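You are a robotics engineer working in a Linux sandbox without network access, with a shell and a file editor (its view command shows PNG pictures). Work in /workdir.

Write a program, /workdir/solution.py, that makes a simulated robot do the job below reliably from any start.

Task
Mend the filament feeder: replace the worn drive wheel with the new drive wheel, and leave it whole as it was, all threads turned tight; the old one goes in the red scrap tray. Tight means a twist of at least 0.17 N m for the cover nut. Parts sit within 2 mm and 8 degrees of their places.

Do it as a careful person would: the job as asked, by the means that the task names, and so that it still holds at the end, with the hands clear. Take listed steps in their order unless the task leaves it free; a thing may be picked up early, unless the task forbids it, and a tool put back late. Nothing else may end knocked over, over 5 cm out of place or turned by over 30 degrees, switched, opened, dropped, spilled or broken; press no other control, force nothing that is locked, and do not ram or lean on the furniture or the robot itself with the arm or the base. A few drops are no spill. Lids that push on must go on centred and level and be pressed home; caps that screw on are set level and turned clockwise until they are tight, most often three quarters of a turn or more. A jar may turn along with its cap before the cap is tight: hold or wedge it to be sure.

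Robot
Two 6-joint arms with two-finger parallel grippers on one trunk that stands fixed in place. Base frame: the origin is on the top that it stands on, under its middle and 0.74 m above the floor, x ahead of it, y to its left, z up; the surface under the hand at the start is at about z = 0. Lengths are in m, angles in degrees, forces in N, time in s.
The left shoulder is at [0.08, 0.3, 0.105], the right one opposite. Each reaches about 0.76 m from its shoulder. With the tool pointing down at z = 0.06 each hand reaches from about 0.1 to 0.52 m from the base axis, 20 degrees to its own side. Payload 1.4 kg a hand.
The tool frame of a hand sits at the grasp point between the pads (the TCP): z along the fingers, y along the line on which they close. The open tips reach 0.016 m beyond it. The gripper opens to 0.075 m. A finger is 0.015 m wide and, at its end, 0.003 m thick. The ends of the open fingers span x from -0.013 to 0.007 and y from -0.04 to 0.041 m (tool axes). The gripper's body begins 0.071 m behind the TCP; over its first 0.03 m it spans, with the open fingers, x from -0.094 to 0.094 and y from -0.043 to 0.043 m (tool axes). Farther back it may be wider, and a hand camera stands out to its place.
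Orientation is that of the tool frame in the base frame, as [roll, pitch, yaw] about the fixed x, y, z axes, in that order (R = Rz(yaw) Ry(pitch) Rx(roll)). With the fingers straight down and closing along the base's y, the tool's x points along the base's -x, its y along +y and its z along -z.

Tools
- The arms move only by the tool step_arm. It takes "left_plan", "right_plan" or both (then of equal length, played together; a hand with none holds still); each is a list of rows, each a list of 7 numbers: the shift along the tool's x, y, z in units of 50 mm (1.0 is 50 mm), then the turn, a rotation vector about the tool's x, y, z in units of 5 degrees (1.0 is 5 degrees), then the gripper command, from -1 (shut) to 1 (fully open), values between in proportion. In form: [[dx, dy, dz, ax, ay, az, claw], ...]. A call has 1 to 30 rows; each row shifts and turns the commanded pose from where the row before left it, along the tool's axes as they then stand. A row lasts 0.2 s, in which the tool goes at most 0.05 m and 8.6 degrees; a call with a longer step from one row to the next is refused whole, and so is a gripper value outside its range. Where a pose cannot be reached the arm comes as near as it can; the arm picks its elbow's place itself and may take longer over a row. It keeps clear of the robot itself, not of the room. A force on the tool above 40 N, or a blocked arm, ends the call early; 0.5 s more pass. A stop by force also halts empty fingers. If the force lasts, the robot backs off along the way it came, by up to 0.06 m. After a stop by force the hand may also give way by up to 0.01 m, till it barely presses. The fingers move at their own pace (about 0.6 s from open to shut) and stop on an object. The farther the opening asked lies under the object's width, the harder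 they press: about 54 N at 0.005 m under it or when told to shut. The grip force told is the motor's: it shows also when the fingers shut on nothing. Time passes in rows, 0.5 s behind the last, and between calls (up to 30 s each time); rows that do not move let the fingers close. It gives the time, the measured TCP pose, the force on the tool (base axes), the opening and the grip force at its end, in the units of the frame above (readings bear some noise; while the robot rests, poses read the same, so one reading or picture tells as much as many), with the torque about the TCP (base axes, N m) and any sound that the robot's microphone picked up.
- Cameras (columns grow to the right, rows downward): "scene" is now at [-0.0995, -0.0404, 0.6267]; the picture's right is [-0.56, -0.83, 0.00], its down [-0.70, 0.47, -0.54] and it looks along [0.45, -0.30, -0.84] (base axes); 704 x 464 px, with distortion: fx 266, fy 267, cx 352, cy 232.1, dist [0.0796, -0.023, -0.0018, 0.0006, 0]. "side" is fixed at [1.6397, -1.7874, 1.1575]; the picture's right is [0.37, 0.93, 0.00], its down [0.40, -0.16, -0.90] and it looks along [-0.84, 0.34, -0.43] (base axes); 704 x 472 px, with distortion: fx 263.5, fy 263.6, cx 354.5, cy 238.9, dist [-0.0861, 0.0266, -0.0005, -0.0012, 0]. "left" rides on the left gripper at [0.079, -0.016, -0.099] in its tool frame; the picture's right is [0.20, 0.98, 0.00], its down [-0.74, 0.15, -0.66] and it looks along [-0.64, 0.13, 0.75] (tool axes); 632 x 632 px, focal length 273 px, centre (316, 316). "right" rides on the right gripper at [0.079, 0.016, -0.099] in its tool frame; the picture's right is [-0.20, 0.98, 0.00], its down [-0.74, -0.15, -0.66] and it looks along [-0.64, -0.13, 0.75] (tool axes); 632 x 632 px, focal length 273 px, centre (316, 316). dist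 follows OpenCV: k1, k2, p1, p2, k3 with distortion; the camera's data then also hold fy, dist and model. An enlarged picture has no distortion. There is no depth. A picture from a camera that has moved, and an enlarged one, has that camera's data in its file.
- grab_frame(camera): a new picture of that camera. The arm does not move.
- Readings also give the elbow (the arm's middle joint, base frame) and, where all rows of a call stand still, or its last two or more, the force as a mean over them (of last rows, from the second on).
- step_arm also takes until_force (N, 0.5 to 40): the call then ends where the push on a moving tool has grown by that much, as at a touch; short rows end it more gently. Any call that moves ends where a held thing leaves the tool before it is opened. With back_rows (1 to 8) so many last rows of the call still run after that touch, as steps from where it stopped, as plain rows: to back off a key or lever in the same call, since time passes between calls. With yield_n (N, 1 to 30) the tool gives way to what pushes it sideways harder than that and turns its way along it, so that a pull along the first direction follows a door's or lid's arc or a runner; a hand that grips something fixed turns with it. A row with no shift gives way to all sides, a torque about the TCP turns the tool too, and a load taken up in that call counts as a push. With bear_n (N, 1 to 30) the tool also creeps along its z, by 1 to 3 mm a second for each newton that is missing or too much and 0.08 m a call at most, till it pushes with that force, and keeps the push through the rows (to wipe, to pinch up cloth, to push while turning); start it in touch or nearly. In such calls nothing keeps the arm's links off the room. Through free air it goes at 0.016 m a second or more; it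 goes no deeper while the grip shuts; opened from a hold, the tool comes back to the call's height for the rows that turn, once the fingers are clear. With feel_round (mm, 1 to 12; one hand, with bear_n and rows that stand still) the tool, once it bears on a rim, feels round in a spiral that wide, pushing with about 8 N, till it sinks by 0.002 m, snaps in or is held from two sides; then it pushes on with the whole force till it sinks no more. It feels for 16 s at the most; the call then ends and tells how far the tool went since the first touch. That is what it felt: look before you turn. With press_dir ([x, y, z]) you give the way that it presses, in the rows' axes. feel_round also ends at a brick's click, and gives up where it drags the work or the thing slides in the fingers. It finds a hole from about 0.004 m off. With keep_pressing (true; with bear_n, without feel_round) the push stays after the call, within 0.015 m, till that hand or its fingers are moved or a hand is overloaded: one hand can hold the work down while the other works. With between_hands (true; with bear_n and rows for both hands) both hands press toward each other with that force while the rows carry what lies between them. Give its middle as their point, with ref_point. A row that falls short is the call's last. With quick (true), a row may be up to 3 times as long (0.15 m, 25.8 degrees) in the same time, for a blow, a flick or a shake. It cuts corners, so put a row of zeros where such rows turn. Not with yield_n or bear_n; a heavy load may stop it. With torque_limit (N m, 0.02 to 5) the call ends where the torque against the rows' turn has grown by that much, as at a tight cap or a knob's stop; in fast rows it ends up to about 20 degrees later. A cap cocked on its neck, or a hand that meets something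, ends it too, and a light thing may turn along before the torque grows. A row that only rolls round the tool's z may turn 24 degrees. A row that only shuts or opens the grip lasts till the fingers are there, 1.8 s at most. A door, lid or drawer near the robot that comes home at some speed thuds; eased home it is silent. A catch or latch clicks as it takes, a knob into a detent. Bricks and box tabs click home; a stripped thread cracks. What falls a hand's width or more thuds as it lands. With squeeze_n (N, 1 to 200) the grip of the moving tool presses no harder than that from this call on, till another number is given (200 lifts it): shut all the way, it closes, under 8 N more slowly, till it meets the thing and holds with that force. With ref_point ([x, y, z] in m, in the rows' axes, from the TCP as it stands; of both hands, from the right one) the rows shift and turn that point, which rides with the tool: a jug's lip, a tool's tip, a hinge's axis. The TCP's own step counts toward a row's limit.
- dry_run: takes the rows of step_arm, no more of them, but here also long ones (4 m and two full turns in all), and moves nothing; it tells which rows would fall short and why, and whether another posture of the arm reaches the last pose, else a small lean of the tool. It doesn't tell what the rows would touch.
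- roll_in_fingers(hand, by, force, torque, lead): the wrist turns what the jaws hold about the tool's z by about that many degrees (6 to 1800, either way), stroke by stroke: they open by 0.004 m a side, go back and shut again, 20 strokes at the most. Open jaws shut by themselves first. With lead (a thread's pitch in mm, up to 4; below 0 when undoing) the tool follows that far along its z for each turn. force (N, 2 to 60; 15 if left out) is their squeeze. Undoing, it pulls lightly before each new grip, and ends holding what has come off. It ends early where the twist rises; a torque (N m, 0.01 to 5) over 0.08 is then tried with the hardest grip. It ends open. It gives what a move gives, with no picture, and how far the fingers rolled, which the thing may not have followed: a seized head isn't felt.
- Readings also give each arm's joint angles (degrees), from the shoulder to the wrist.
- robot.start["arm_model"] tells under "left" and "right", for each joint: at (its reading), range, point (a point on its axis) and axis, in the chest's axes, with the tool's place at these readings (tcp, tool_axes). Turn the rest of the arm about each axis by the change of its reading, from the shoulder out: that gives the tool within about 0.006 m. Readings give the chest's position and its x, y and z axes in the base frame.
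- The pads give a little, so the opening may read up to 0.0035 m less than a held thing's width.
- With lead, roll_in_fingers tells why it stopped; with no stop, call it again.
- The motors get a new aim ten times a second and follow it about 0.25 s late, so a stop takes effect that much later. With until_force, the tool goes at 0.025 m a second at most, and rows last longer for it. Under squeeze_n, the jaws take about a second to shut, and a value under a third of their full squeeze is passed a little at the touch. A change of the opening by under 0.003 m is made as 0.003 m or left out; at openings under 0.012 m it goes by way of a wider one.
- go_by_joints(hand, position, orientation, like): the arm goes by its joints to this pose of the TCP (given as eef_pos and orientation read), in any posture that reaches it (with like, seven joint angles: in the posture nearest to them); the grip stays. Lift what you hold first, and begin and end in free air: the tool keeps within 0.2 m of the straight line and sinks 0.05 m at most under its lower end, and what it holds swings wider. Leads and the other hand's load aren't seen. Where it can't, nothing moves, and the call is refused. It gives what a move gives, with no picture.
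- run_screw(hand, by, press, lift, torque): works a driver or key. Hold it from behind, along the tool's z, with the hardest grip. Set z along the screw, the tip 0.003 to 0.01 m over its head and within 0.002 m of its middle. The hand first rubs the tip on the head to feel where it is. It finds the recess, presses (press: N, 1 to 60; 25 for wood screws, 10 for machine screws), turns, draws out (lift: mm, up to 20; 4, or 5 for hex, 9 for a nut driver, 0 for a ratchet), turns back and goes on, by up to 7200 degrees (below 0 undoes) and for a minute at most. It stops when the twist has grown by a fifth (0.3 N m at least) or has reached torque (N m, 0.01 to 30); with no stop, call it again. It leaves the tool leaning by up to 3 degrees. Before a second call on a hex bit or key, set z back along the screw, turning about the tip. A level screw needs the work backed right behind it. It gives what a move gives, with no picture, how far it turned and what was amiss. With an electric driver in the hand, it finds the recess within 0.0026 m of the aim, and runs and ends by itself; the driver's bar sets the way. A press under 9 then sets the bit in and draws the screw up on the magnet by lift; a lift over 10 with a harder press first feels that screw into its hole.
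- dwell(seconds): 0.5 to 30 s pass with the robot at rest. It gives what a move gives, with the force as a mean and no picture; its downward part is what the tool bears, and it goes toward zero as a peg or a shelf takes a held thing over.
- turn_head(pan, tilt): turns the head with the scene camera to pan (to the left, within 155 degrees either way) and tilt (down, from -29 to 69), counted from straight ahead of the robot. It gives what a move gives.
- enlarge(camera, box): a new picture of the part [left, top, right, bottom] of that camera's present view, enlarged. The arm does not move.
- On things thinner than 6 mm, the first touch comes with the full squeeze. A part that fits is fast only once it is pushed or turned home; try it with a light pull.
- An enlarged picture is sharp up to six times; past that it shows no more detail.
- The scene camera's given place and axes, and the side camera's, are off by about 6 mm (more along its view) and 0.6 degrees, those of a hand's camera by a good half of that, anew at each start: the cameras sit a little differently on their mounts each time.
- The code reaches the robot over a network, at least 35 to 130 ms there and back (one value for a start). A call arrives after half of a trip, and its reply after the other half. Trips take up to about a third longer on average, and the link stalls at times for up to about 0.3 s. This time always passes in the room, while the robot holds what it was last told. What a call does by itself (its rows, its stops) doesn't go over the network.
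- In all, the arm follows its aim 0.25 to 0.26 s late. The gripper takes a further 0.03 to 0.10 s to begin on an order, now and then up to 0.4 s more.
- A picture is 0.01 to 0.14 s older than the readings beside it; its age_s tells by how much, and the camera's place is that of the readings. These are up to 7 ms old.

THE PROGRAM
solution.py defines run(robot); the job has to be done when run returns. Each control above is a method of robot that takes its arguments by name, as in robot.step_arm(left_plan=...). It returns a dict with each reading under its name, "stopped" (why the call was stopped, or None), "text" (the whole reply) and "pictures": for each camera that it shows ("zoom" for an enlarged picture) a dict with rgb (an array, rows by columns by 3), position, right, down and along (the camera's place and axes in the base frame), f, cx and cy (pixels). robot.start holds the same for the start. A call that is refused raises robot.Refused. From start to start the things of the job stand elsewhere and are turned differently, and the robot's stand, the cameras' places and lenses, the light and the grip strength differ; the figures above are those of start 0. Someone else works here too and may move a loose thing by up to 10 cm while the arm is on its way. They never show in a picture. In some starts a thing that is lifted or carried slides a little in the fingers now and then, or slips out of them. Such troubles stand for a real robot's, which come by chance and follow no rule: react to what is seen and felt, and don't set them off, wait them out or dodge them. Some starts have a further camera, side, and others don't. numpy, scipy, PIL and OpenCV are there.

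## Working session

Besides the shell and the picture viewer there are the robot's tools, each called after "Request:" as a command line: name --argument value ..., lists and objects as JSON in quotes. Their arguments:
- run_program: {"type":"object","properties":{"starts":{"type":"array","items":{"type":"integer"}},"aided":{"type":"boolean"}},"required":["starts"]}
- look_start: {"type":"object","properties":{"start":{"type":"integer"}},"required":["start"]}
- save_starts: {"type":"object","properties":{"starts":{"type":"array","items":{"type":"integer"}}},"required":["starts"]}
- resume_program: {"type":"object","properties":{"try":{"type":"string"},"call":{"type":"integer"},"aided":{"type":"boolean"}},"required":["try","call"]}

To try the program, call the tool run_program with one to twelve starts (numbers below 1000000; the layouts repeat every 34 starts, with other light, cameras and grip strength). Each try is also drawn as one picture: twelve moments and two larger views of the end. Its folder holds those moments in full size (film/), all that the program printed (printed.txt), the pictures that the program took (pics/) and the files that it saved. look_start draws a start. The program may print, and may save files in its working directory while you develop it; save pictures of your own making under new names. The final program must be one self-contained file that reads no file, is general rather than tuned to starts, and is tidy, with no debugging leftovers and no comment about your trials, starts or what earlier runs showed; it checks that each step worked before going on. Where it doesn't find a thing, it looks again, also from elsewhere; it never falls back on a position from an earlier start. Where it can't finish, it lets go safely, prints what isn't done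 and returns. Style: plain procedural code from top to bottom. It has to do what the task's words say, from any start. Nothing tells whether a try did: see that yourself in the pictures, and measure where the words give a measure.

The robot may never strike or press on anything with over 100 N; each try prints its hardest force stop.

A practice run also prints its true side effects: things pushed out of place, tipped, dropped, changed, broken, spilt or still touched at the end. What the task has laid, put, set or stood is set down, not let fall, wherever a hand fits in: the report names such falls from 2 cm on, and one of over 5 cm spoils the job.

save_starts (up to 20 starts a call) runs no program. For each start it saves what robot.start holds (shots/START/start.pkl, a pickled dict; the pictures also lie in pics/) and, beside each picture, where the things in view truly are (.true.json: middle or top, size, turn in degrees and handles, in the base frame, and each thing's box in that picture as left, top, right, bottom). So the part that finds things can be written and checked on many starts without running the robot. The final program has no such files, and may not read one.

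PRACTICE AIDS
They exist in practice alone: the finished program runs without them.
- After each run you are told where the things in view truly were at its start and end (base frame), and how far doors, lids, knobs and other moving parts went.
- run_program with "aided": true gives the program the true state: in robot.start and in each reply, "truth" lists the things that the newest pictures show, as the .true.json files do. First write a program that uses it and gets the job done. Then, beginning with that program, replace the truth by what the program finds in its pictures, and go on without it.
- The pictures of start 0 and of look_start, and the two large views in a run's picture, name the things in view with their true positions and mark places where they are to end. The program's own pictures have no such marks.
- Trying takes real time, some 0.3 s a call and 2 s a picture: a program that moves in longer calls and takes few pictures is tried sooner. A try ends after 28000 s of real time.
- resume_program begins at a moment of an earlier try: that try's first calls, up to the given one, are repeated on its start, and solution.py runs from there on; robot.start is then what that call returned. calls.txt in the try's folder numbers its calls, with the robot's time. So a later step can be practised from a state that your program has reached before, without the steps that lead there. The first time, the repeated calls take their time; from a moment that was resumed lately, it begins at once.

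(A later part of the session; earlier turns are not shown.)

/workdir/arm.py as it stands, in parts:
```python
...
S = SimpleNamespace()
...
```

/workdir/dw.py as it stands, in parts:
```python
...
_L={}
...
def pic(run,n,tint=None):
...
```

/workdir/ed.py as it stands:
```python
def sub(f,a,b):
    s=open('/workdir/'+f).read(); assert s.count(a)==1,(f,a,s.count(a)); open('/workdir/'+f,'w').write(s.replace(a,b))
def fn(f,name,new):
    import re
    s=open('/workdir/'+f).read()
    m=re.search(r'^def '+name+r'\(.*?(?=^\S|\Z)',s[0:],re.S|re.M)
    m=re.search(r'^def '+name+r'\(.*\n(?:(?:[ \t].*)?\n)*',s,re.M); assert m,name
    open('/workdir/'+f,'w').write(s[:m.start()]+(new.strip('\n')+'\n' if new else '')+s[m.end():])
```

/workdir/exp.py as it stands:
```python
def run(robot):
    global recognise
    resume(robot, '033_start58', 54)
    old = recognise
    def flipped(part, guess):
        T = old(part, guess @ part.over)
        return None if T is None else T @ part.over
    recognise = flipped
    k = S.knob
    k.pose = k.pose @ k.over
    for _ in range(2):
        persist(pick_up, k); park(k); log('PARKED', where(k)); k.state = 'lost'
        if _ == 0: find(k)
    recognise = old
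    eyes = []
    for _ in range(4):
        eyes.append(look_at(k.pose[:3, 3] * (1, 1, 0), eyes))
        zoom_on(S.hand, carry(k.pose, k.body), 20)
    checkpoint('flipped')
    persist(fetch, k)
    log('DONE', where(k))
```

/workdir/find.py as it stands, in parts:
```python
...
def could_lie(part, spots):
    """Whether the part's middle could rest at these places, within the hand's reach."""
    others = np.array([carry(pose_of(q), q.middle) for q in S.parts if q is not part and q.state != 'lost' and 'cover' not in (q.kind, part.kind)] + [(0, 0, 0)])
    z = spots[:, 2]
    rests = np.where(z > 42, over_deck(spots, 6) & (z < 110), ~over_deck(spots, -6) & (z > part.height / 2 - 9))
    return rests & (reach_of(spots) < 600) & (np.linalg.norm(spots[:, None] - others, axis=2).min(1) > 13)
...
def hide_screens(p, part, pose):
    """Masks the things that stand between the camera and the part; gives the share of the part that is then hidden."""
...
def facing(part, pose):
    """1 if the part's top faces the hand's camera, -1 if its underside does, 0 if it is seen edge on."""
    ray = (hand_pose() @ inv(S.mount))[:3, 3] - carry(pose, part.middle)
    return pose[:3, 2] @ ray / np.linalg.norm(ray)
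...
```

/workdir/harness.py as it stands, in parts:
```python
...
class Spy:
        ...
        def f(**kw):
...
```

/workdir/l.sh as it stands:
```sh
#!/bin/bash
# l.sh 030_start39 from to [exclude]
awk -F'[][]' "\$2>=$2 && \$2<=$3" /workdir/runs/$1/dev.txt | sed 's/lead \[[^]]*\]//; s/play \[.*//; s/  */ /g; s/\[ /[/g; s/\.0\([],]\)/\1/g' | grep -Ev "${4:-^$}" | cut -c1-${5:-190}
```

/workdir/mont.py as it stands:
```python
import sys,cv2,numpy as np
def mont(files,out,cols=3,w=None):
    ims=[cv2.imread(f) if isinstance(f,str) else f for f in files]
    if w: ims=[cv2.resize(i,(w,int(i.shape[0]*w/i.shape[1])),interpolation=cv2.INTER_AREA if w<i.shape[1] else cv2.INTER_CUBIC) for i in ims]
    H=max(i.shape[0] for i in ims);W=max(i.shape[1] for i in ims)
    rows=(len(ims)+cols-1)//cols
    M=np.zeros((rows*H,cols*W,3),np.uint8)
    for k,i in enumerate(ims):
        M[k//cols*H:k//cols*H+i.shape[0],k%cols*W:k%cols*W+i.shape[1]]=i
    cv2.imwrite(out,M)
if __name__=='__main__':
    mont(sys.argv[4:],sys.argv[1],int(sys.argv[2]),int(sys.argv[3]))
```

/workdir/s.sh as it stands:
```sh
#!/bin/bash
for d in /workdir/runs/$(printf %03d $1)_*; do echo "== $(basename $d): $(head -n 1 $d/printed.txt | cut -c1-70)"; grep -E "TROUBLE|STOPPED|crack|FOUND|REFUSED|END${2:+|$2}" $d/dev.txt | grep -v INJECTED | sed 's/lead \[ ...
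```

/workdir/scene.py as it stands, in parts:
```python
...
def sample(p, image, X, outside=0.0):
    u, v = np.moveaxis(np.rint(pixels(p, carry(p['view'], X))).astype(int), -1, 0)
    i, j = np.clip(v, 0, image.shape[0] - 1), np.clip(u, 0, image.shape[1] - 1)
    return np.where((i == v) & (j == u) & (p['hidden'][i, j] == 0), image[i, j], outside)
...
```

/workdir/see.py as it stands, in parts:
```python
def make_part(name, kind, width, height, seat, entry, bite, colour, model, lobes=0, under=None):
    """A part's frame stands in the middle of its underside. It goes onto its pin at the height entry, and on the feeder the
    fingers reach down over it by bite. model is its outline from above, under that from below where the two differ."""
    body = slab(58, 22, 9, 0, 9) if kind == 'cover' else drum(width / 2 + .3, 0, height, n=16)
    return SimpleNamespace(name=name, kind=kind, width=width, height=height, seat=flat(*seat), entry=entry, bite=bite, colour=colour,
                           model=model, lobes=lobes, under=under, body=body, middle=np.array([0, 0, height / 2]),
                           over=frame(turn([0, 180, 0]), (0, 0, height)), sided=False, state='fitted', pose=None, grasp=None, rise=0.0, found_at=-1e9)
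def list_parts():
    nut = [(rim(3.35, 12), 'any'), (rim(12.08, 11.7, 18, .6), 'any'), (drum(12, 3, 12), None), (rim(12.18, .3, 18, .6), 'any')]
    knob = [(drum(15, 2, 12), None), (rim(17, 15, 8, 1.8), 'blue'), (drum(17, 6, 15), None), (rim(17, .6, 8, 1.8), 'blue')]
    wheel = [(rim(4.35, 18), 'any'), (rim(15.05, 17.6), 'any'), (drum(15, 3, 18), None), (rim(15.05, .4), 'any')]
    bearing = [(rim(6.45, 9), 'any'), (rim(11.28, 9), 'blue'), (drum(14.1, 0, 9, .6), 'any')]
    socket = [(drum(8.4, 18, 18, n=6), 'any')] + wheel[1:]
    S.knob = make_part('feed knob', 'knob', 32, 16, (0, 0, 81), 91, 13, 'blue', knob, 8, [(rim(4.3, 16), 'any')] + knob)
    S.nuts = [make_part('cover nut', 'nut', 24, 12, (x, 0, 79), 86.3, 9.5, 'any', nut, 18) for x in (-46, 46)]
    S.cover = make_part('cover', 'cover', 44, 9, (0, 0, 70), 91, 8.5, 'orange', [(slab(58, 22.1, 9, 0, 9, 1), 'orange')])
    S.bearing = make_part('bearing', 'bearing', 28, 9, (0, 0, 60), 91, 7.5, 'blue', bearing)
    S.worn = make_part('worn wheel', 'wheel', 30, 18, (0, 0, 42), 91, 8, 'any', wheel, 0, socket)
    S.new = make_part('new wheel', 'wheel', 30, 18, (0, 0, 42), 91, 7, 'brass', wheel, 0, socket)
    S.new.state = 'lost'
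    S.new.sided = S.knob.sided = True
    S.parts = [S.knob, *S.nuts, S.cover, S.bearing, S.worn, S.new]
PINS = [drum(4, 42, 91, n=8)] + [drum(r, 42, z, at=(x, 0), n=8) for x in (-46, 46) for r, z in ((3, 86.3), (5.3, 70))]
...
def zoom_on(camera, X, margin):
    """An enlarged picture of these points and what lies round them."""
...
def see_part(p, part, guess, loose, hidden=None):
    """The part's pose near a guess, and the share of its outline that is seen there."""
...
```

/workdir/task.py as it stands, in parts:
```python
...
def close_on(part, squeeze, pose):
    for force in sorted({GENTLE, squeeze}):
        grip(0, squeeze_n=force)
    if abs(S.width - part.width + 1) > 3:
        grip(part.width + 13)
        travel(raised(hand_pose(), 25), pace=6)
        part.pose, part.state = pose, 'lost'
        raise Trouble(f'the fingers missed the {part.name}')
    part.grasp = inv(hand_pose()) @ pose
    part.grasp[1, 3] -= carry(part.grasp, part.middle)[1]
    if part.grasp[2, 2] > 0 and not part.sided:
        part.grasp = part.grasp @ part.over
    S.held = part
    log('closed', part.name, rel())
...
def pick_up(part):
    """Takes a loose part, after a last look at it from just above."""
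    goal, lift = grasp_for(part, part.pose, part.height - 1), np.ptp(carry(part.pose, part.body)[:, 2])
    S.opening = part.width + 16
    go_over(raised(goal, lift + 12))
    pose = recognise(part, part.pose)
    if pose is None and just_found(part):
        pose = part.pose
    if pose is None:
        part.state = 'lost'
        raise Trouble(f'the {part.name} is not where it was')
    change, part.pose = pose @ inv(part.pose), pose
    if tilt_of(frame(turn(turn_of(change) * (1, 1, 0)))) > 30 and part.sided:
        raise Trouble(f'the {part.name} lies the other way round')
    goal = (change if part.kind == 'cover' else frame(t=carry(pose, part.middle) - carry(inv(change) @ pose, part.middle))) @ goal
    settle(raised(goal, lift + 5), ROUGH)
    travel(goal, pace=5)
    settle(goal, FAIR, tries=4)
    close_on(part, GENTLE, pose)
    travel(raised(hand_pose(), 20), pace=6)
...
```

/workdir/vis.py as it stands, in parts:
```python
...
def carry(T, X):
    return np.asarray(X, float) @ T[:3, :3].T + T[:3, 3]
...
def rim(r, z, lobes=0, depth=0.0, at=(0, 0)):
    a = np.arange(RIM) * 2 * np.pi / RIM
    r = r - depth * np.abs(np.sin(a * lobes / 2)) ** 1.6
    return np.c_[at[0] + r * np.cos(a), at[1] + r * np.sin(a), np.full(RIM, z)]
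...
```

```bash
cd /workdir && ./l.sh 036_start58 0 470 "feeder|down" 200 | head -90
```

```text
[57] see feed knob 0.95 145 [2.48 -2.03 0.85 0. -0.02 9.19]
[57] see feed knob 0.73 144 [1.28 -2.93 0.86 -0. -0.02 -17.73]
[61] closed feed knob tip [-120.99 59.46 12.63] lean [21.42 -25.82] yaw -49.7 w 31.0 F [0.7 0.7 1. ] M [0. 0.01 0. ] j6 45
[63] spot feed knob 37.75 [168. -108. 0.]
[72] PARKED BELIEF [167.87 -106.27 17.07] yaw -54.8 tilt 108.5 TRUE [169.45 -91.48 16. ] yaw 142 tilt 90
[75] likely feed knob [(0.68, [169, -94, 10], 0), (0.66, [169, -93, 18], 90), (0.55, [176, -78, 10], 0), (0.54, [174, -76, 18], 90), (0.38, [162, -104, 18], 90), (0.36, [164, -82, 18], 90)]
[76] see feed knob 0.33 40 [-0.65 0.17 0.28 -0. 0.01 3.25]
[76] see feed knob 0.34 30 [-0.68 0.15 0.33 0. 0. 3.15]
[76] see feed knob 0.43 57 [-0.63 0.62 4.39 -4.94 30.75 -2.24]
[76] see feed knob 0.47 47 [2.56 2.23 -1.34 -6. 35.52 11.47]
[77] see feed knob 0.71 74 [3.12 0.3 2.8 -0.57 0.36 -4.52]
[77] see feed knob 0.58 75 [2.86 0.31 2.69 -0.58 0.38 -4.85]
[77] see feed knob 0.89 91 [-1. -0.21 1. -2.88 1.81 -10.2 ]
[77] see feed knob 0.71 91 [-0.99 -0.22 1.01 -2.87 1.81 -10.21]
[79] see feed knob 0.99 66 [-3.65 0.42 -0.78 0.13 -0.08 8.14]
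[79] see feed knob 0.75 65 [-3.65 0.42 -0.78 0.13 -0.08 8.15]
[80] FOUND feed knob BELIEF [171.26 -93.7 14.2 ] yaw -32.3 tilt 92.3 TRUE [169.45 -91.48 16. ] yaw 142 tilt 90
[82] see feed knob 0.69 86 [4.44 2.85 2.96 -0.26 0.29 14.65]
[82] see feed knob 0.72 91 [7.39 0.93 3.43 0.05 -0.05 -7.27]
[88] closed feed knob tip [170.62 -94.68 16.29] lean [14.63 17.72] yaw 51.1 w 31.0 F [1.2 0.9 0.1] M [-0.02 -0.01 0. ] j6 16
[90] spot feed knob 9.22 [228. -144. 0.]
[100] PARKED BELIEF [228.48 -144.26 15.82] yaw 3.6 tilt 32.6 TRUE [220.33 -142.78 8. ] yaw -72 tilt 180
[112] CHECKPOINT flipped
[115] likely feed knob [(0.77, [220, -142, 10], 0), (0.58, [220, -144, 18], 90), (0.55, [225, -132, 18], 90), (0.46, [225, -131, 10], 0), (0.3, [233, -144, 18], 90), (0.21, [212, -156, 18], 90)]
[116] see feed knob 0.96 85 [0.9 0.77 0.24 0.13 0.03 -20.75]
[116] see feed knob 0.76 90 [0.6 0.99 0.28 0.1 0.02 -2.96]
[119] see feed knob 0.88 76 [1.22 0.98 -0.21 0. 0.08 -17.49]
[119] see feed knob 0.71 80 [0.42 1.51 -0.18 0.1 0.04 17.87]
[120] FOUND feed knob BELIEF [219.63 -145.15 10.01] yaw -161.6 tilt 0.2 TRUE [220.33 -142.78 8. ] yaw -72 tilt 180
[122] see feed knob 0.85 124 [-1.75 0.04 -0.61 0.06 0.1 -0.22]
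[122] see feed knob 0.68 128 [-1.66 0.58 -0.62 0.06 0.12 -18.12]
[122] see feed knob 0.86 119 [-1.65 0.56 -0.65 0.66 1.08 -17.96]
[122] see feed knob 0.8 142 [-1.56 0.42 -0.68 2.93 2.92 -17.94]
[123] TROUBLE the feed knob lies the other way round BELIEF [221.14 -144.56 9.34] yaw 18.5 tilt 175.7 TRUE [220.33 -142.78 8. ] yaw -72 tilt 180
[123] CHECKPOINT trouble
[125] see feed knob 0.88 168 [1.55 -2.67 1.79 -0.03 -0.17 -9.54]
[125] see feed knob 0.89 132 [1.97 -2.4 1.92 -0.01 -0.12 -0.48]
[129] closed feed knob tip [219.72 -143.83 12.58] lean [-31.38 12.15] yaw 158.7 w 31.0 F [-1.2 -0.6 -0.1] M [0. 0.01 -0.01] j6 -48
[131] spot feed knob 23.08 [228. -168. 0.]
[142] likely feed knob [(0.67, [234, -157, 18], 90), (0.65, [234, -159, 10], 0), (0.53, [241, -142, 18], 90), (0.45, [238, -144, 10], 0), (0.39, [230, -145, 18], 90), (0.34, [227, -169, 18], 90)]
[143] see feed knob 0.65 84 [4.94 1.55 2.47 0.35 0.79 -0.2 ]
[143] see feed knob 0.78 101 [0.05 0.72 0.32 3.02 1.58 8.13]
[145] see feed knob 0.78 71 [-1.03 2.73 0.57 -0.18 -0.06 -8.09]
[145] see feed knob 0.96 69 [-1.03 2.73 0.57 -0.18 -0.06 -8.11]
[146] FOUND feed knob BELIEF [236.55 -158.51 15.72] yaw -54.1 tilt 87.5 TRUE [234.71 -156.82 16. ] yaw 131 tilt 90
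[148] see feed knob 0.88 149 [1.54 -0.94 -0.84 0.01 -0.14 16.6 ]
[148] see feed knob 0.71 155 [1.54 -0.94 -0.85 0.02 -0.12 16.6 ]
[148] see feed knob 0.88 152 [0.74 -1.73 -0.62 -0.72 -1.43 -19.08]
[148] see feed knob 0.74 160 [1.44 -0.93 -1.22 0.42 2.19 16.47]
[152] closed feed knob tip [236.56 -158.46 19.61] lean [-25.85 -21.75] yaw 40.6 w 31.0 F [-0.1 0.3 0. ] M [0. -0.01 0.01] j6 53
[154] spot feed knob 14.66 [264. -84. 0.]
[164] likely feed knob [(0.74, [268, -82, 10], 0), (0.6, [268, -81, 18], 90), (0.55, [268, -70, 10], 0), (0.52, [268, -69, 18], 90), (0.27, [280, -77, 18], 90), (0.26, [270, -95, 18], 90)]
[165] see feed knob 0.95 84 [0.9 -0.9 0.01 0.1 0.05 5.14]
[165] see feed knob 0.77 93 [0.9 -0.9 -0. 0.11 0.03 5.14]
[168] see feed knob 0.91 68 [0.56 0.57 -0.1 0.07 0.07 0.62]
[168] see feed knob 0.72 71 [0.55 0.57 -0.1 0.08 0.07 0.63]
[169] FOUND feed knob BELIEF [266.49 -83.12 9.88] yaw -135.6 tilt 0.2 TRUE [266.21 -80.78 8. ] yaw -90 tilt 180
[171] see feed knob 0.9 137 [-1.01 0.57 -0.69 0.1 0.16 -17.81]
[171] see feed knob 0.72 142 [-1.16 0.06 -0.7 0.06 0.15 9.06]
[175] closed feed knob tip [267.52 -82.02 8.19] lean [0.08 0.08] yaw 174.8 w 31.0 F [0.5 1.5 0.7] M [0. -0.01 -0.01] j6 -71
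[177] see feed knob 1.0 79 [-0.17 0.02 0.32 0.35 0.37 -0.03]
[177] held [-0.11 0.12 8.66] [0.81 -0.05] 31.0
[178] DONE BELIEF [266.99 -81.7 29.88] yaw -135.5 tilt 0.9 TRUE [266.33 -79.38 28. ] yaw -90 tilt 180
```

```bash
cd /workdir/runs/036_start58 && ls *.png | tr '\n' ' '; python3 ../../mont.py /workdir/v/a.png 4 330 c057.png c116.png c119.png c122.png c079.png c145.png c148.png c177.png
```

```text
c057.png c063.png c075.png c076.png c077.png c079.png c082.png c090.png c102.png c105.png c109.png c112.png c115.png c116.png c119.png c122.png c125.png c131.png c142.png c143.png c145.png c148.png c154.png c164.png c165.png c168.png c171.png c177.png film.png 
```

View /workdir/v/a.png

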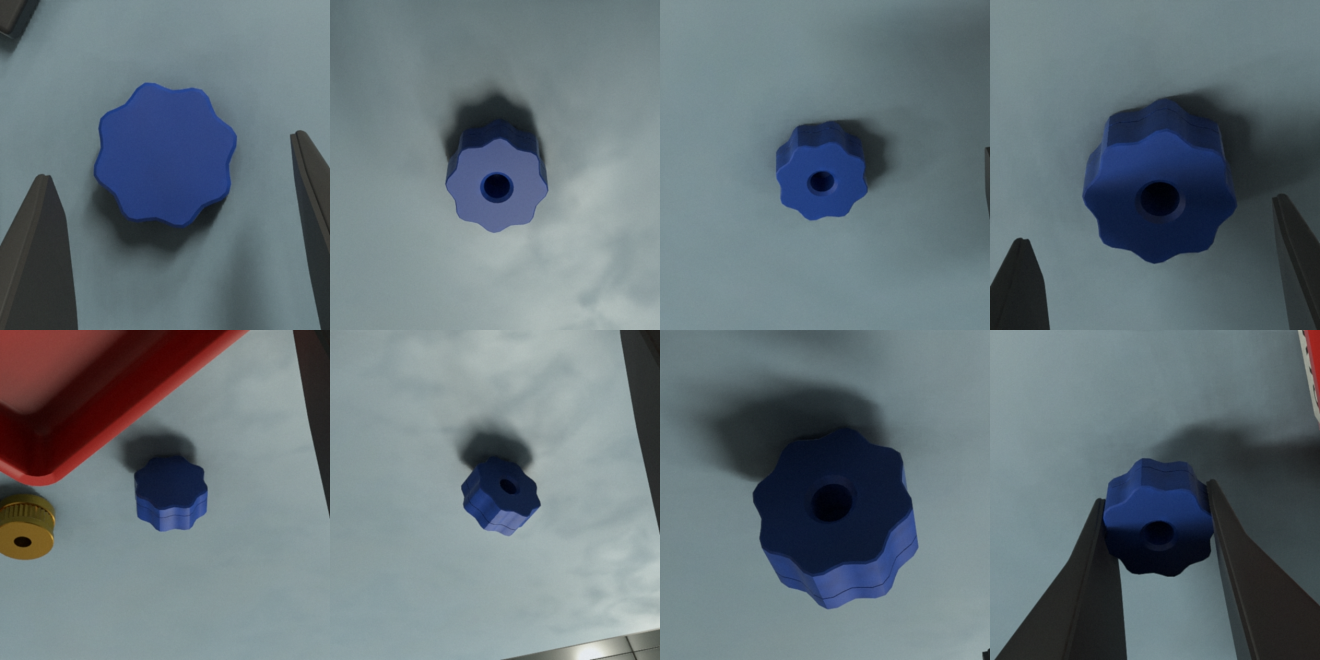

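```bash
cd /workdir && cat > t16.py <<'EOF'
exec(open('dw.py').read())
log=lambda *a: None
def locate(p,part,start):
    best=0,None
    for st in start:
        for loose in ((3, 3, 3, .5, .5, 4), (4, 4, 4, 9, 9, 4)):
            pose,share=see_part(p,part,st,loose); best=max(best,(share,pose),key=lambda b:b[0])
    return best
def sunk(p,part,pose,r0,r1=11):
    top=part.height*(facing(part,pose)>0)
    light=np.log(p['soft'].sum(2)+10)
    a,b=(sample(p,light,carry(pose,rim(r,top)),np.nan) for r in (r0,r1))
    return np.nanmedian(b-a),np.nanmedian(np.abs(b-a))
def nextpose(run,n,k):
    e=[e for e in _L[run] if e['n']>n and 'S' in e][0]; return e['S'][k].pose
for run,n,k,m in [('36.58',57,'knob',0),('36.58',79,'knob',80),('36.58',82,'knob',80),('36.58',116,'knob',120),('36.58',119,'knob',120),('36.58',122,'knob',0),('36.58',125,'knob',0),('36.58',143,'knob',146),('36.58',145,'knob',146),('36.58',148,'knob',0),('36.58',165,'knob',169),('36.58',171,'knob',0),
  ('35.60',359,'new',363),('35.60',362,'new',363),('35.60',367,'new',0),('35.60',393,'new',394),('35.60',397,'new',0),('35.60',418,'new',422),('35.60',421,'new',422),('35.60',425,'new',0),('34.60',366,'new',0),('34.39',466,'new',0)]:
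    p=pic(run,n); part=getattr(S,k)
    g=nextpose(run,m,k) if m else part.pose
    share,pose=locate(p,part,[g,g@part.over])
    print(run,n,k,round(share,2),round(facing(part,pose),2),np.array(sunk(p,part,pose,2 if k=='knob' else 6.3, 8 if k=='knob' else 10.5)))
EOF
python3 t16.py
```

```text
36.58 57 knob 0.96 1.0 [0.01 0.02]
36.58 79 knob 0.99 0.77 [0.   0.06]
36.58 82 knob 0.72 0.2 [0.01 0.03]
36.58 116 knob 0.96 0.9 [2.04 2.04]
36.58 119 knob 0.93 0.86 [1.53 1.53]
36.58 122 knob 0.86 0.87 [1.28 1.28]
36.58 125 knob 0.94 -1.0 [1.46 1.46]
36.58 143 knob 0.91 0.41 [0.41 0.41]
36.58 145 knob 0.97 0.64 [1.02 1.02]
36.58 148 knob 0.88 0.84 [1.23 1.23]
36.58 165 knob 0.97 0.91 [1.92 1.92]
36.58 171 knob 0.92 0.88 [1.43 1.43]
35.60 359 new 0.9 -0.8 [0.24 0.54]
35.60 362 new 0.97 -0.65 [0.5 0.5]
35.60 367 new 0.91 -0.99 [0.88 0.88]
35.60 393 new 0.96 -0.67 [0.33 0.73]
35.60 397 new 0.95 -0.32 [0.24 0.24]
35.60 418 new 1.0 0.83 [0.01 0.02]
35.60 421 new 0.97 0.67 [0.   0.01]
35.60 425 new 1.0 0.85 [0.01 0.04]
34.60 366 new 0.98 -0.48 [0.02 0.6 ]
34.39 466 new 0.64 0.87 [-0.01  0.07]
```

```bash
cd /workdir && cat > e1.py <<'EOF'
from ed import *
fn('find.py', 'recognise', '''
def shows_socket(p, part, pose):
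    """Whether the face toward the camera is the one with the socket, whose shade differs from that of the face round it."""
    light, z = np.log(p['soft'].sum(2) + 10), part.height * (facing(part, pose) > 0)
    inner, outer = (sample(p, light, carry(pose, rim(r, z)), np.nan) for r in (part.socket, part.socket + 5))
    return np.sum(np.abs(inner - outer) > .16) > np.sum(np.abs(inner - outer) < .16)
def recognise(part, guess):
    """The part's pose if the hand's camera, enlarged, shows it near the guess with either face up; else None."""
    p = zoom_on(S.hand, carry(guess, part.body), 10)
    if hide_screens(p, part, guess) > .6:
        return None
    starts, fits = (guess, guess @ part.over) if part.under and abs(facing(part, guess)) > .4 else [guess], []
    for loose in ((3, 3, 3, .5, .5, 4), (4, 4, 4, 9, 9, 4)):
        fits += [see_part(p, part, start, loose) for start in starts]
        pose, share = max(fits, key=lambda f: f[1])
        if share > .88:
            break
    if share < .72 or not could_lie(part, carry(pose, [part.middle]))[0]:
        return None
    face = facing(part, pose)
    return pose @ part.over if part.socket and abs(face) > .3 and shows_socket(p, part, pose) == (face > 0) else pose
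''')
sub('see.py', "sided=False", "socket=0")
sub('see.py', "    S.new.sided = S.knob.sided = True\n", "    S.new.socket, S.knob.socket = 6.3, 2\n")
sub('see.py', ", knob, 8, [(rim(4.3, 16), 'any')] + knob)", ", knob, 8)")
sub('see.py', """under that from below where the two differ.\"\"\"""", """under that from below where the two differ.
    A part that fits only one way up has a socket in its underside, which is wider than the radius given for it.\"\"\"""")
sub('plan.py', "part.sided", "part.socket")
sub('task.py', "not part.sided", "not part.socket")
sub('task.py', "and part.sided", "and part.socket")
EOF
python3 e1.py; grep -n sided *.py | grep -v "^t1\|^solution\|^e1"
echo "DEV.rate, DEV.kinds, DEV.most, DEV.seed = .012, ('knob','nut','cover','bearing','wheel'), 1, 1" > exp.py; ./build.sh exp.py
```

```text
(no output)
```

Request:
run_program --starts '[56,63,66,67,59,36,38,40,41,42,43,45]' --aided true

```text
start 56: the program ran to its end; ended at 1356 s after 555 calls; force stops 0; side effects: feeder nut on the floor; picture: runs/037_start56/film.png
truly, at the start (base frame, m): new drive wheel middle [0.19, -0.087, 0.009], turned -57.0 degrees; feeder cover middle [0.278, -0.105, 0.074], turned -10.0 degrees; cover nut middle [0.233, -0.096, 0.085], turned -10.0 degrees; cover nut middle [0.324, -0.113, 0.085], turned -10.0 degrees; feed knob middle [0.278, -0.105, 0.089], turned -10.0 degrees; red scrap tray top [0.461, -0.135, 0.003], turned 24.0 degrees; leaflet middle [0.403, 0.147, 0.133], turned -4.0 degrees; red scrap tray middle [0.461, -0.135, 0.015], turned 24.0 degrees
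truly, at the end (base frame, m): new drive wheel middle [0.19, -0.087, 0.009], turned -57.0 degrees; feeder cover middle [0.279, -0.105, 0.074], turned -10.0 degrees; cover nut middle [0.233, -0.096, 0.085], turned -10.0 degrees; feed knob middle [0.161, -0.023, 0.008], turned -11.0 degrees; red scrap tray top [0.461, -0.135, 0.003], turned 24.0 degrees; leaflet middle [0.405, 0.147, 0.133], turned -4.0 degrees; red scrap tray middle [0.461, -0.135, 0.015], turned 24.0 degrees
Stopped, as the hand could not get where it was sent. Not done: remove the cover nut, remove the cover nut, remove the cover, remove the bearing, remove the worn wheel, refit the new wheel, refit the bearing, refit the cover, refit the cover nut, refit the cover nut, refit the feed knob, scrap the worn wheel

start 63: the program ran to its end; ended at 1622 s after 749 calls; force stops 0; side effects: none; picture: runs/037_start63/film.png
truly, at the start (base frame, m): new drive wheel middle [0.255, -0.307, 0.009], turned -83.0 degrees; feeder cover middle [0.299, -0.204, 0.074], turned -57.0 degrees; cover nut middle [0.274, -0.166, 0.085], turned -57.0 degrees; cover nut middle [0.324, -0.243, 0.085], turned -57.0 degrees; feed knob middle [0.299, -0.204, 0.089], turned -57.0 degrees; red scrap tray top [0.46, -0.369, 0.003], turned -66.0 degrees; red scrap tray middle [0.46, -0.369, 0.015], turned -66.0 degrees; masking tape middle [0.329, 0.436, 0.013], turned -57.0 degrees; leaflet middle [0.61, -0.083, 0.133], turned -50.0 degrees
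truly, at the end (base frame, m): feeder cover middle [0.299, -0.204, 0.074], turned -57.0 degrees; cover nut middle [0.274, -0.166, 0.085], turned 77.0 degrees; cover nut middle [0.324, -0.243, 0.085], turned 38.0 degrees; feed knob middle [0.299, -0.204, 0.089], turned -57.0 degrees; worn drive wheel middle [0.455, -0.374, 0.013], turned -96.0 degrees; red scrap tray top [0.46, -0.369, 0.003], turned -66.0 degrees; red scrap tray middle [0.46, -0.369, 0.015], turned -66.0 degrees; masking tape middle [0.329, 0.436, 0.013], turned -57.0 degrees; leaflet middle [0.61, -0.083, 0.133], turned -50.0 degrees
The feeder is mended and the worn wheel is in the scrap tray.

start 66: the program ran to its end; ended at 1739 s after 813 calls; force stops 0; side effects: none; picture: runs/037_start66/film.png
truly, at the start (base frame, m): new drive wheel middle [0.333, -0.349, 0.009], turned -103.0 degrees; feeder cover middle [0.368, -0.203, 0.074], turned -38.0 degrees; cover nut middle [0.332, -0.175, 0.085], turned -38.0 degrees; cover nut middle [0.405, -0.232, 0.085], turned -38.0 degrees; feed knob middle [0.368, -0.203, 0.089], turned -38.0 degrees; worn drive wheel middle [0.368, -0.203, 0.051], turned -38.0 degrees; red scrap tray top [0.511, -0.418, 0.003], turned 177.0 degrees; masking tape middle [0.191, 0.413, 0.013], turned -38.0 degrees; red scrap tray middle [0.511, -0.418, 0.015], turned 177.0 degrees; leaflet middle [0.551, -0.08, 0.133], turned -27.0 degrees
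truly, at the end (base frame, m): new drive wheel middle [0.368, -0.204, 0.051], turned -157.0 degrees; feeder cover middle [0.368, -0.204, 0.074], turned -38.0 degrees; cover nut middle [0.332, -0.175, 0.085], turned 27.0 degrees; cover nut middle [0.405, -0.232, 0.085], turned -14.0 degrees; feed knob middle [0.368, -0.203, 0.089], turned -38.0 degrees; worn drive wheel middle [0.507, -0.418, 0.013], turned -3.0 degrees; red scrap tray top [0.511, -0.418, 0.003], turned 177.0 degrees; masking tape middle [0.191, 0.413, 0.013], turned -38.0 degrees; red scrap tray middle [0.511, -0.418, 0.015], turned 177.0 degrees
The feeder is mended and the worn wheel is in the scrap tray.

start 67: the program ran to its end; ended at 3324 s after 1486 calls; force stops 1, the hardest at 40 N; side effects: none; picture: runs/037_start67/film.png
truly, at the start (base frame, m): new drive wheel middle [0.186, 0.136, 0.009], turned -26.0 degrees; feeder cover middle [0.284, 0.186, 0.074], turned -130.0 degrees; cover nut middle [0.314, 0.221, 0.085], turned -130.0 degrees; cover nut middle [0.254, 0.151, 0.085], turned -130.0 degrees; feed knob middle [0.284, 0.186, 0.089], turned -130.0 degrees; red scrap tray top [0.22, -0.014, 0.003], turned -139.0 degrees; notepad middle [0.248, -0.399, 0.004], turned -42.0 degrees; leaflet middle [0.51, 0.017, 0.133], turned -136.0 degrees; red scrap tray middle [0.22, -0.014, 0.015], turned -139.0 degrees
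truly, at the end (base frame, m): new drive wheel middle [0.284, 0.186, 0.051], turned -129.0 degrees; ball bearing middle [0.284, 0.186, 0.065], turned 110.0 degrees; feeder cover middle [0.283, 0.186, 0.074], turned -130.0 degrees; cover nut middle [0.314, 0.221, 0.085], turned 160.0 degrees; cover nut middle [0.254, 0.151, 0.085], turned -150.0 degrees; feed knob middle [0.284, 0.186, 0.089], turned -85.0 degrees; worn drive wheel middle [0.364, -0.006, 0.013], turned -144.0 degrees; red scrap tray top [0.342, -0.024, 0.003], turned -38.0 degrees; red scrap tray middle [0.342, -0.024, 0.015], turned -38.0 degrees; notepad middle [0.248, -0.399, 0.004], turned -42.0 degrees; leaflet middle [0.602, 0.002, 0.133], turned -129.0 degrees
Stopped, as the hand could not get where it was sent. Not done: scrap the worn wheel

start 59: the program ran to its end; ended at 2082 s after 1040 calls; force stops 0; side effects: none; picture: runs/037_start59/film.png
truly, at the start (base frame, m): feeder cover middle [0.168, 0.206, 0.074], turned -100.0 degrees; notepad middle [0.432, -0.317, 0.004], turned -12.0 degrees; leaflet middle [0.492, 0.27, 0.133], turned -109.0 degrees; red scrap tray middle [0.208, 0.034, 0.015], turned -76.0 degrees; pen pot middle [0.402, -0.637, 0.049], turned -100.0 degrees
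truly, at the end (base frame, m): feeder cover middle [0.168, 0.206, 0.074], turned -99.0 degrees; cover nut middle [0.176, 0.251, 0.085], turned -46.0 degrees; cover nut middle [0.16, 0.161, 0.085], turned -131.0 degrees; feed knob middle [0.168, 0.206, 0.089], turned 125.0 degrees; worn drive wheel middle [0.21, 0.031, 0.013], turned -74.0 degrees; red scrap tray top [0.208, 0.034, 0.003], turned -76.0 degrees; notepad middle [0.432, -0.317, 0.004], turned -12.0 degrees; leaflet middle [0.492, 0.27, 0.133], turned -109.0 degrees; pen pot middle [0.402, -0.637, 0.049], turned -100.0 degrees; red scrap tray middle [0.208, 0.034, 0.015], turned -76.0 degrees
The feeder is mended and the worn wheel is in the scrap tray.

start 36: the program ran to its end; ended at 1911 s after 922 calls; force stops 0; side effects: none; picture: runs/037_start36/film.png
truly, at the start (base frame, m): new drive wheel middle [0.297, -0.226, 0.009], turned -136.0 degrees; feeder cover middle [0.295, -0.07, 0.074], turned -7.0 degrees; cover nut middle [0.249, -0.065, 0.085], turned -7.0 degrees; cover nut middle [0.34, -0.076, 0.085], turned -7.0 degrees; feed knob middle [0.295, -0.07, 0.089], turned -7.0 degrees; red scrap tray top [0.579, -0.163, 0.003], turned -69.0 degrees; leaflet middle [0.334, 0.096, 0.133], turned -7.0 degrees; red scrap tray middle [0.579, -0.163, 0.015], turned -69.0 degrees; notepad middle [0.802, 0.222, 0.004], turned 81.0 degrees
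truly, at the end (base frame, m): feeder cover middle [0.295, -0.071, 0.074], turned -7.0 degrees; cover nut middle [0.249, -0.065, 0.085], turned 87.0 degrees; cover nut middle [0.34, -0.076, 0.085], turned -112.0 degrees; feed knob middle [0.295, -0.07, 0.089], turned 174.0 degrees; worn drive wheel middle [0.559, -0.16, 0.013], turned 13.0 degrees; red scrap tray top [0.579, -0.163, 0.003], turned -69.0 degrees; leaflet middle [0.334, 0.096, 0.133], turned -7.0 degrees; red scrap tray middle [0.579, -0.163, 0.015], turned -69.0 degrees; notepad middle [0.802, 0.222, 0.004], turned 81.0 degrees
The feeder is mended and the worn wheel is in the scrap tray.

start 38: the program ran to its end; ended at 1878 s after 904 calls; force stops 0; side effects: none; picture: runs/037_start38/film.png
truly, at the start (base frame, m): new drive wheel middle [0.399, -0.126, 0.009], turned 8.0 degrees; feeder cover middle [0.377, -0.199, 0.074], turned -35.0 degrees; cover nut middle [0.339, -0.173, 0.085], turned -35.0 degrees; cover nut middle [0.414, -0.226, 0.085], turned -35.0 degrees; feed knob middle [0.377, -0.199, 0.089], turned -35.0 degrees; worn drive wheel middle [0.377, -0.199, 0.051], turned -35.0 degrees; red scrap tray top [0.486, -0.306, 0.003], turned -37.0 degrees; red scrap tray middle [0.486, -0.306, 0.015], turned -37.0 degrees; masking tape middle [0.166, 0.407, 0.013], turned -35.0 degrees; leaflet middle [0.552, 0.067, 0.133], turned -29.0 degrees
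truly, at the end (base frame, m): 
The feeder is mended and the worn wheel is in the scrap tray.

start 40: the program ran to its end; ended at 1269 s after 501 calls; force stops 0; side effects: feeder nut on the floor; picture: runs/037_start40/film.png
truly, at the start (base frame, m): new drive wheel middle [0.414, -0.46, 0.009], turned 122.0 degrees; feeder cover middle [0.313, -0.211, 0.074], turned -48.0 degrees; cover nut middle [0.282, -0.177, 0.085], turned -48.0 degrees; cover nut middle [0.344, -0.245, 0.085], turned -48.0 degrees; feed knob middle [0.313, -0.211, 0.089], turned -48.0 degrees; red scrap tray top [0.502, -0.304, 0.003], turned -53.0 degrees; red scrap tray middle [0.502, -0.304, 0.015], turned -53.0 degrees; masking tape middle [0.245, 0.426, 0.013], turned -48.0 degrees; leaflet middle [0.483, -0.005, 0.133], turned -49.0 degrees
truly, at the end (base frame, m): new drive wheel middle [0.414, -0.46, 0.009], turned 122.0 degrees; ball bearing middle [0.313, -0.211, 0.065], turned -48.0 degrees; feeder cover middle [0.313, -0.211, 0.074], turned -48.0 degrees; cover nut middle [0.364, -0.34, 0.006], turned -38.0 degrees; feed knob middle [0.252, -0.078, 0.008], turned -47.0 degrees; worn drive wheel middle [0.313, -0.211, 0.051], turned -48.0 degrees; red scrap tray top [0.502, -0.304, 0.003], turned -53.0 degrees; masking tape middle [0.245, 0.426, 0.013], turned -48.0 degrees; red scrap tray middle [0.502, -0.304, 0.015], turned -53.0 degrees; leaflet middle [0.483, -0.005, 0.133], turned -49.0 degrees
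Stopped, as the cover nut is not to be found. Not done: remove the cover nut, remove the cover, remove the bearing, remove the worn wheel, refit the new wheel, refit the bearing, refit the cover, refit the cover nut, refit the cover nut, refit the feed knob, scrap the worn wheel

start 41: the program ran to its end; ended at 1776 s after 828 calls; force stops 0; side effects: none; picture: runs/037_start41/film.png
truly, at the start (base frame, m): new drive wheel middle [0.171, 0.21, 0.009], turned -132.0 degrees; feeder cover middle [0.296, 0.201, 0.074], turned -120.0 degrees; cover nut middle [0.319, 0.241, 0.085], turned -120.0 degrees; cover nut middle [0.273, 0.161, 0.085], turned -120.0 degrees; feed knob middle [0.296, 0.201, 0.089], turned -120.0 degrees; red scrap tray top [0.187, -0.015, 0.003], turned 53.0 degrees; notepad middle [0.362, -0.381, 0.004], turned -32.0 degrees; leaflet middle [0.565, 0.078, 0.133], turned -133.0 degrees; red scrap tray middle [0.187, -0.015, 0.015], turned 53.0 degrees; pen pot middle [0.223, -0.671, 0.049], turned -120.0 degrees
truly, at the end (base frame, m): new drive wheel middle [0.296, 0.201, 0.051], turned 0.0 degrees; feeder cover middle [0.297, 0.201, 0.074], turned -120.0 degrees; cover nut middle [0.319, 0.241, 0.085], turned 91.0 degrees; cover nut middle [0.273, 0.161, 0.085], turned 76.0 degrees; feed knob middle [0.296, 0.201, 0.089], turned -31.0 degrees; worn drive wheel middle [0.187, -0.017, 0.013], turned 113.0 degrees; red scrap tray top [0.187, -0.015, 0.003], turned 53.0 degrees; notepad middle [0.362, -0.381, 0.004], turned -32.0 degrees; red scrap tray middle [0.187, -0.015, 0.015], turned 53.0 degrees; leaflet middle [0.565, 0.078, 0.133], turned -133.0 degrees; pen pot middle [0.223, -0.671,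 0.049], turned -120.0 degrees
The feeder is mended and the worn wheel is in the scrap tray.

start 42: the program ran to its end; ended at 852 s after 371 calls; force stops 0; side effects: none; picture: runs/037_start42/film.png
truly, at the start (base frame, m): new drive wheel middle [0.178, -0.183, 0.009], turned 110.0 degrees; feeder cover middle [0.296, -0.142, 0.074], turned -81.0 degrees; cover nut middle [0.289, -0.097, 0.085], turned -81.0 degrees; cover nut middle [0.303, -0.188, 0.085], turned -81.0 degrees; feed knob middle [0.296, -0.142, 0.089], turned -81.0 degrees; worn drive wheel middle [0.296, -0.142, 0.051], turned -81.0 degrees; red scrap tray top [0.364, -0.352, 0.003], turned -87.0 degrees; red scrap tray middle [0.364, -0.352, 0.015], turned -87.0 degrees; masking tape middle [0.588, 0.429, 0.013], turned -81.0 degrees; leaflet middle [0.592, -0.117, 0.133], turned -79.0 degrees; notepad middle [0.713, -0.554, 0.004], turned 7.0 degrees
truly, at the end (base frame, m): new drive wheel middle [0.178, -0.183, 0.009], turned 110.0 degrees; ball bearing middle [0.113, -0.053, 0.005], turned -81.0 degrees; feeder cover middle [0.176, 0.02, 0.004], turned -81.0 degrees; cover nut middle [0.179, -0.089, 0.006], turned -51.0 degrees; cover nut middle [0.106, -0.151, 0.006], turned 172.0 degrees; feed knob middle [0.254, -0.017, 0.008], turned -81.0 degrees; worn drive wheel middle [0.363, -0.354, 0.013], turned 175.0 degrees; red scrap tray top [0.364, -0.352, 0.003], turned -87.0 degrees; red scrap tray middle [0.364, -0.352, 0.015], turned -87.0 degrees; masking tape middle [0.588, 0.429, 0.013], turned -81.0 degrees
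Stopped, as the new wheel lies the other way round. Not done: refit the new wheel, refit the bearing, refit the cover, refit the cover nut, refit the cover nut, refit the feed knob, scrap the worn wheel

start 43: the program ran to its end; ended at 1530 s after 830 calls; force stops 0; side effects: none; picture: runs/037_start43/film.png
truly, at the start (base frame, m): new drive wheel middle [0.291, -0.315, 0.009], turned 41.0 degrees; feeder cover middle [0.301, -0.184, 0.074], turned -43.0 degrees; cover nut middle [0.268, -0.152, 0.085], turned -43.0 degrees; cover nut middle [0.335, -0.215, 0.085], turned -43.0 degrees; feed knob middle [0.301, -0.184, 0.089], turned -43.0 degrees; red scrap tray top [0.449, -0.418, 0.003], turned -138.0 degrees; red scrap tray middle [0.449, -0.418, 0.015], turned -138.0 degrees; leaflet middle [0.482, 0.014, 0.133], turned -30.0 degrees; masking tape middle [0.181, 0.446, 0.013], turned -43.0 degrees
truly, at the end (base frame, m): new drive wheel middle [0.301, -0.184, 0.061], turned 42.0 degrees; ball bearing middle [0.301, -0.184, 0.075], turned 91.0 degrees; feeder cover middle [0.168, 0.024, 0.004], turned 92.0 degrees; cover nut middle [0.12, -0.08, 0.006], turned 57.0 degrees; cover nut middle [0.383, -0.307, 0.006], turned -13.0 degrees; feed knob middle [0.214, -0.086, 0.008], turned -43.0 degrees; worn drive wheel middle [0.464, -0.413, 0.013], turned -7.0 degrees; red scrap tray top [0.451, -0.419, 0.003], turned -138.0 degrees; leaflet middle [0.482, 0.015, 0.133], turned -30.0 degrees; red scrap tray middle [0.451, -0.419, 0.015], turned -138.0 degrees; masking tape middle [0.181, 0.446, 0.013], turned -43.0 degrees
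Stopped, as the bearing does not go home. Not done: refit the bearing, refit the cover, refit the cover nut, refit the cover nut, refit the feed knob, scrap the worn wheel

start 45: the program ran to its end; ended at 1729 s after 853 calls; force stops 0; side effects: none; picture: runs/037_start45/film.png
truly, at the start (base frame, m): new drive wheel middle [0.308, -0.352, 0.009], turned -110.0 degrees; feeder cover middle [0.337, -0.183, 0.074], turned -38.0 degrees; cover nut middle [0.3, -0.155, 0.085], turned -38.0 degrees; cover nut middle [0.373, -0.211, 0.085], turned -38.0 degrees; feed knob middle [0.337, -0.183, 0.089], turned -38.0 degrees; worn drive wheel middle [0.337, -0.183, 0.051], turned -38.0 degrees; red scrap tray top [0.525, -0.263, 0.003], turned -62.0 degrees; red scrap tray middle [0.525, -0.263, 0.015], turned -62.0 degrees; masking tape middle [0.153, 0.431, 0.013], turned -38.0 degrees; leaflet middle [0.588, 0.032, 0.133], turned -40.0 degrees
truly, at the end (base frame, m): feeder cover middle [0.337, -0.183, 0.074], turned -38.0 degrees; cover nut middle [0.3, -0.155, 0.085], turned 166.0 degrees; cover nut middle [0.373, -0.211, 0.085], turned 85.0 degrees; feed knob middle [0.337, -0.183, 0.089], turned -38.0 degrees; worn drive wheel middle [0.52, -0.259, 0.013], turned -62.0 degrees; red scrap tray top [0.525, -0.263, 0.003], turned -62.0 degrees; masking tape middle [0.153, 0.431, 0.013], turned -38.0 degrees; red scrap tray middle [0.525, -0.263, 0.015], turned -62.0 degrees; leaflet middle [0.588, 0.032, 0.133], turned -40.0 degrees
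The feeder is mended and the worn wheel is in the scrap tray.
```

```bash
cd /workdir && ./s.sh 37 "" 120 > /tmp/s37; awk '/^==/{p=($2 ~ /start(42|43|67|56|40|59):/)} p' /tmp/s37
```

```text
== 037_start40: Stopped, as the cover nut is not to be found. Not done: remove the cov
[33] FOUND new wheel [-253 92 9] tilt 0 TRUE [-252 91 9] tilt 0
[50] T feed knob left the fingers [132 -46 78] tilt 0 TRUE [139 -43 8] tilt 0
[58] FOUND feed knob [138 -43 9] tilt 0 TRUE [139 -43 8] tilt 0
[256] T cover nut left the fingers [64 -45 110] tilt 1 TRUE [-129 48 6] tilt 0
[501] END 1269 11
== 037_start42: Stopped, as the new wheel lies the other way round. Not done: refit th
[32] FOUND new wheel [-21 122 8] tilt 0 TRUE [-22 122 9] tilt 0
[149] T cover nut left the fingers [15 37 106] tilt 1 TRUE [45 -0 85] tilt 0
[169] FOUND cover nut [23 191 4] tilt 1 TRUE [20 189 6] tilt 180
[260] T cover nut left the fingers [51 5 109] tilt 1 TRUE [45 -0 91] tilt 0
[348] T new wheel lies the other way round [-22 123 9] tilt 179 TRUE [-22 122 9] tilt 0
[353] T new wheel lies the other way round [-23 125 8] tilt 0 TRUE [-22 122 9] tilt 0
[358] T new wheel lies the other way round [-21 123 9] tilt 179 TRUE [-22 122 9] tilt 0
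[371] END 852 7
== 037_start43: Stopped, as the bearing does not go home. Not done: refit the bearing,
[32] FOUND new wheel [-82 102 7] tilt 2 TRUE [-82 102 9] tilt 0
[241] T hand could not get where it was sent [204 -0 16] tilt 0
[304] T worn wheel left the fingers [-65 -3 105] tilt 5 TRUE [-24 -161 9] tilt 180
[323] FOUND worn wheel [-23 -165 12] tilt 179 TRUE [-24 -161 9] tilt 180
[364] T new wheel left the fingers [-87 98 113] tilt 2 TRUE [-100 89 15] tilt 90
[372] FOUND new wheel [-102 90 12] tilt 89 TRUE [-100 89 15] tilt 90
[398] FOUND new wheel [-75 107 7] tilt 0 TRUE [-72 107 9] tilt 0
[473] T hand could not get where it was sent [1 -0 62] tilt 1
[586] T bearing does not go home [0 0 64] tilt 0 TRUE [0 0 75] tilt 2
[662] T bearing does not go home [0 0 64] tilt 0 TRUE [0 0 75] tilt 2
[747] T bearing does not go home [0 -0 64] tilt 0 TRUE [0 0 75] tilt 2
[830] END 1529 6
== 037_start56: Stopped, as the hand could not get where it was sent. Not done: remove
[33] FOUND new wheel [89 -0 5] tilt 1 TRUE [89 -2 9] tilt 0
[142] T cover nut left the fingers [-53 45 106] tilt 0 TRUE [45 -1 85] tilt 0
[310] T hand could not get where it was sent [-53 45 106] tilt 0 TRUE [45 -1 85] tilt 0
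[375] FOUND cover nut [-1 11 57] tilt 10 TRUE [45 -1 85] tilt 0
[387] T fingers missed the cover nut [-1 11 57] tilt 10 TRUE [45 -1 85] tilt 0
[469] T hand could not get where it was sent [-1 11 57] tilt 10 TRUE [45 -1 85] tilt 0
[549] T hand could not get where it was sent [-1 11 57] tilt 10 TRUE [45 -1 85] tilt 0
[555] END 1356 12
== 037_start59: The feeder is mended and the worn wheel is in the scrap tray.
[35] FOUND new wheel [-157 54 10] tilt 1 TRUE [-157 55 9] tilt 0
[268] T hand could not get where it was sent [239 -97 9] tilt 0
[419] T hand could not get where it was sent [0 0 95] tilt 0
[533] T hand could not get where it was sent [-44 -0 90] tilt 0
[590] STOPPED step_arm stopped in row 9 (left hand): the held thing left the tool; 
[592] T cover nut left the fingers [-43 0 85] tilt 0 TRUE [-50 -17 90] tilt 88
[605] FOUND cover nut [-48 -15 90] tilt 89 TRUE [-49 -14 91] tilt 90
[630] FOUND cover nut [-20 -107 4] tilt 0 TRUE [-21 -107 6] tilt 0
[942] T feed knob left the fingers [42 -118 113] TRUE unseen
[950] FOUND feed knob [55 -145 8] TRUE unseen
[977] FOUND feed knob [139 -120 16] tilt 90 TRUE [137 -119 16] tilt 89
[1003] FOUND feed knob [78 -119 8] tilt 0 TRUE [77 -118 8] tilt 0
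[1040] END 2082 0
== 037_start67: Stopped, as the hand could not get where it was sent. Not done: scrap 
[32] FOUND new wheel [-101 41 8] tilt 0 TRUE [-101 42 9] tilt 0
[232] T cover nut left the fingers [55 -44 112] tilt 2 TRUE [-22 -107 6] tilt 0
[289] FOUND cover nut [-109 -109 12] tilt 92 TRUE [-109 -110 12] tilt 90
[364] T new wheel left the fingers [-17 -1 113] tilt 2 TRUE [24 -130 9] tilt 0
[377] FOUND new wheel [24 -130 10] tilt 0 TRUE [24 -130 9] tilt 0
[449] T hand could not get where it was sent [0 0 48] tilt 1
[529] T cover nut is not where it was [-24 -106 6] tilt 0 TRUE [-66 -140 6] tilt 0
[537] FOUND cover nut [-63 -140 3] tilt 0 TRUE [-66 -140 6] tilt 0
[560] T cover nut left the fingers [-7 -128 112] tilt 3 TRUE [-80 -96 6] tilt 180
[567] FOUND cover nut [-81 -97 3] tilt 0 TRUE [-80 -96 6] tilt 180
[688] T cover nut is not where it was [-109 -108 12] tilt 92 TRUE [-108 -106 12] tilt 90
[697] FOUND cover nut [-107 -106 12] tilt 91 TRUE [-108 -106 12] tilt 90
[716] STOPPED step_arm stopped in row 1 (left hand): the force on the tool passed its limit at 40 N ; 
[717] T hand could not get where it was sent [-65 -105 31] TRUE unseen
[722] T cover nut is not where it was [-65 -105 31] TRUE unseen
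[730] FOUND cover nut [-77 -70 5] TRUE unseen
[750] T cover nut left the fingers [-44 -59 110] tilt 1 TRUE [-46 0 85] tilt 180
[758] FOUND cover nut [-84 -62 4] tilt 1 TRUE [-85 -61 6] tilt 180
[901] T feed knob is not where it was [-181 41 11] tilt 0 TRUE [-116 18 8] tilt 0
[909] FOUND feed knob [-115 18 8] tilt 0 TRUE [-116 18 8] tilt 0
[949] T worn wheel is not in the tray [-193 -83 14] tilt 0 TRUE [-95 -184 13] tilt 0
[1142] T hand could not get where it was sent [-193 -83 14] tilt 0 TRUE [-95 -184 13] tilt 0
[1486] END 3324 1
```

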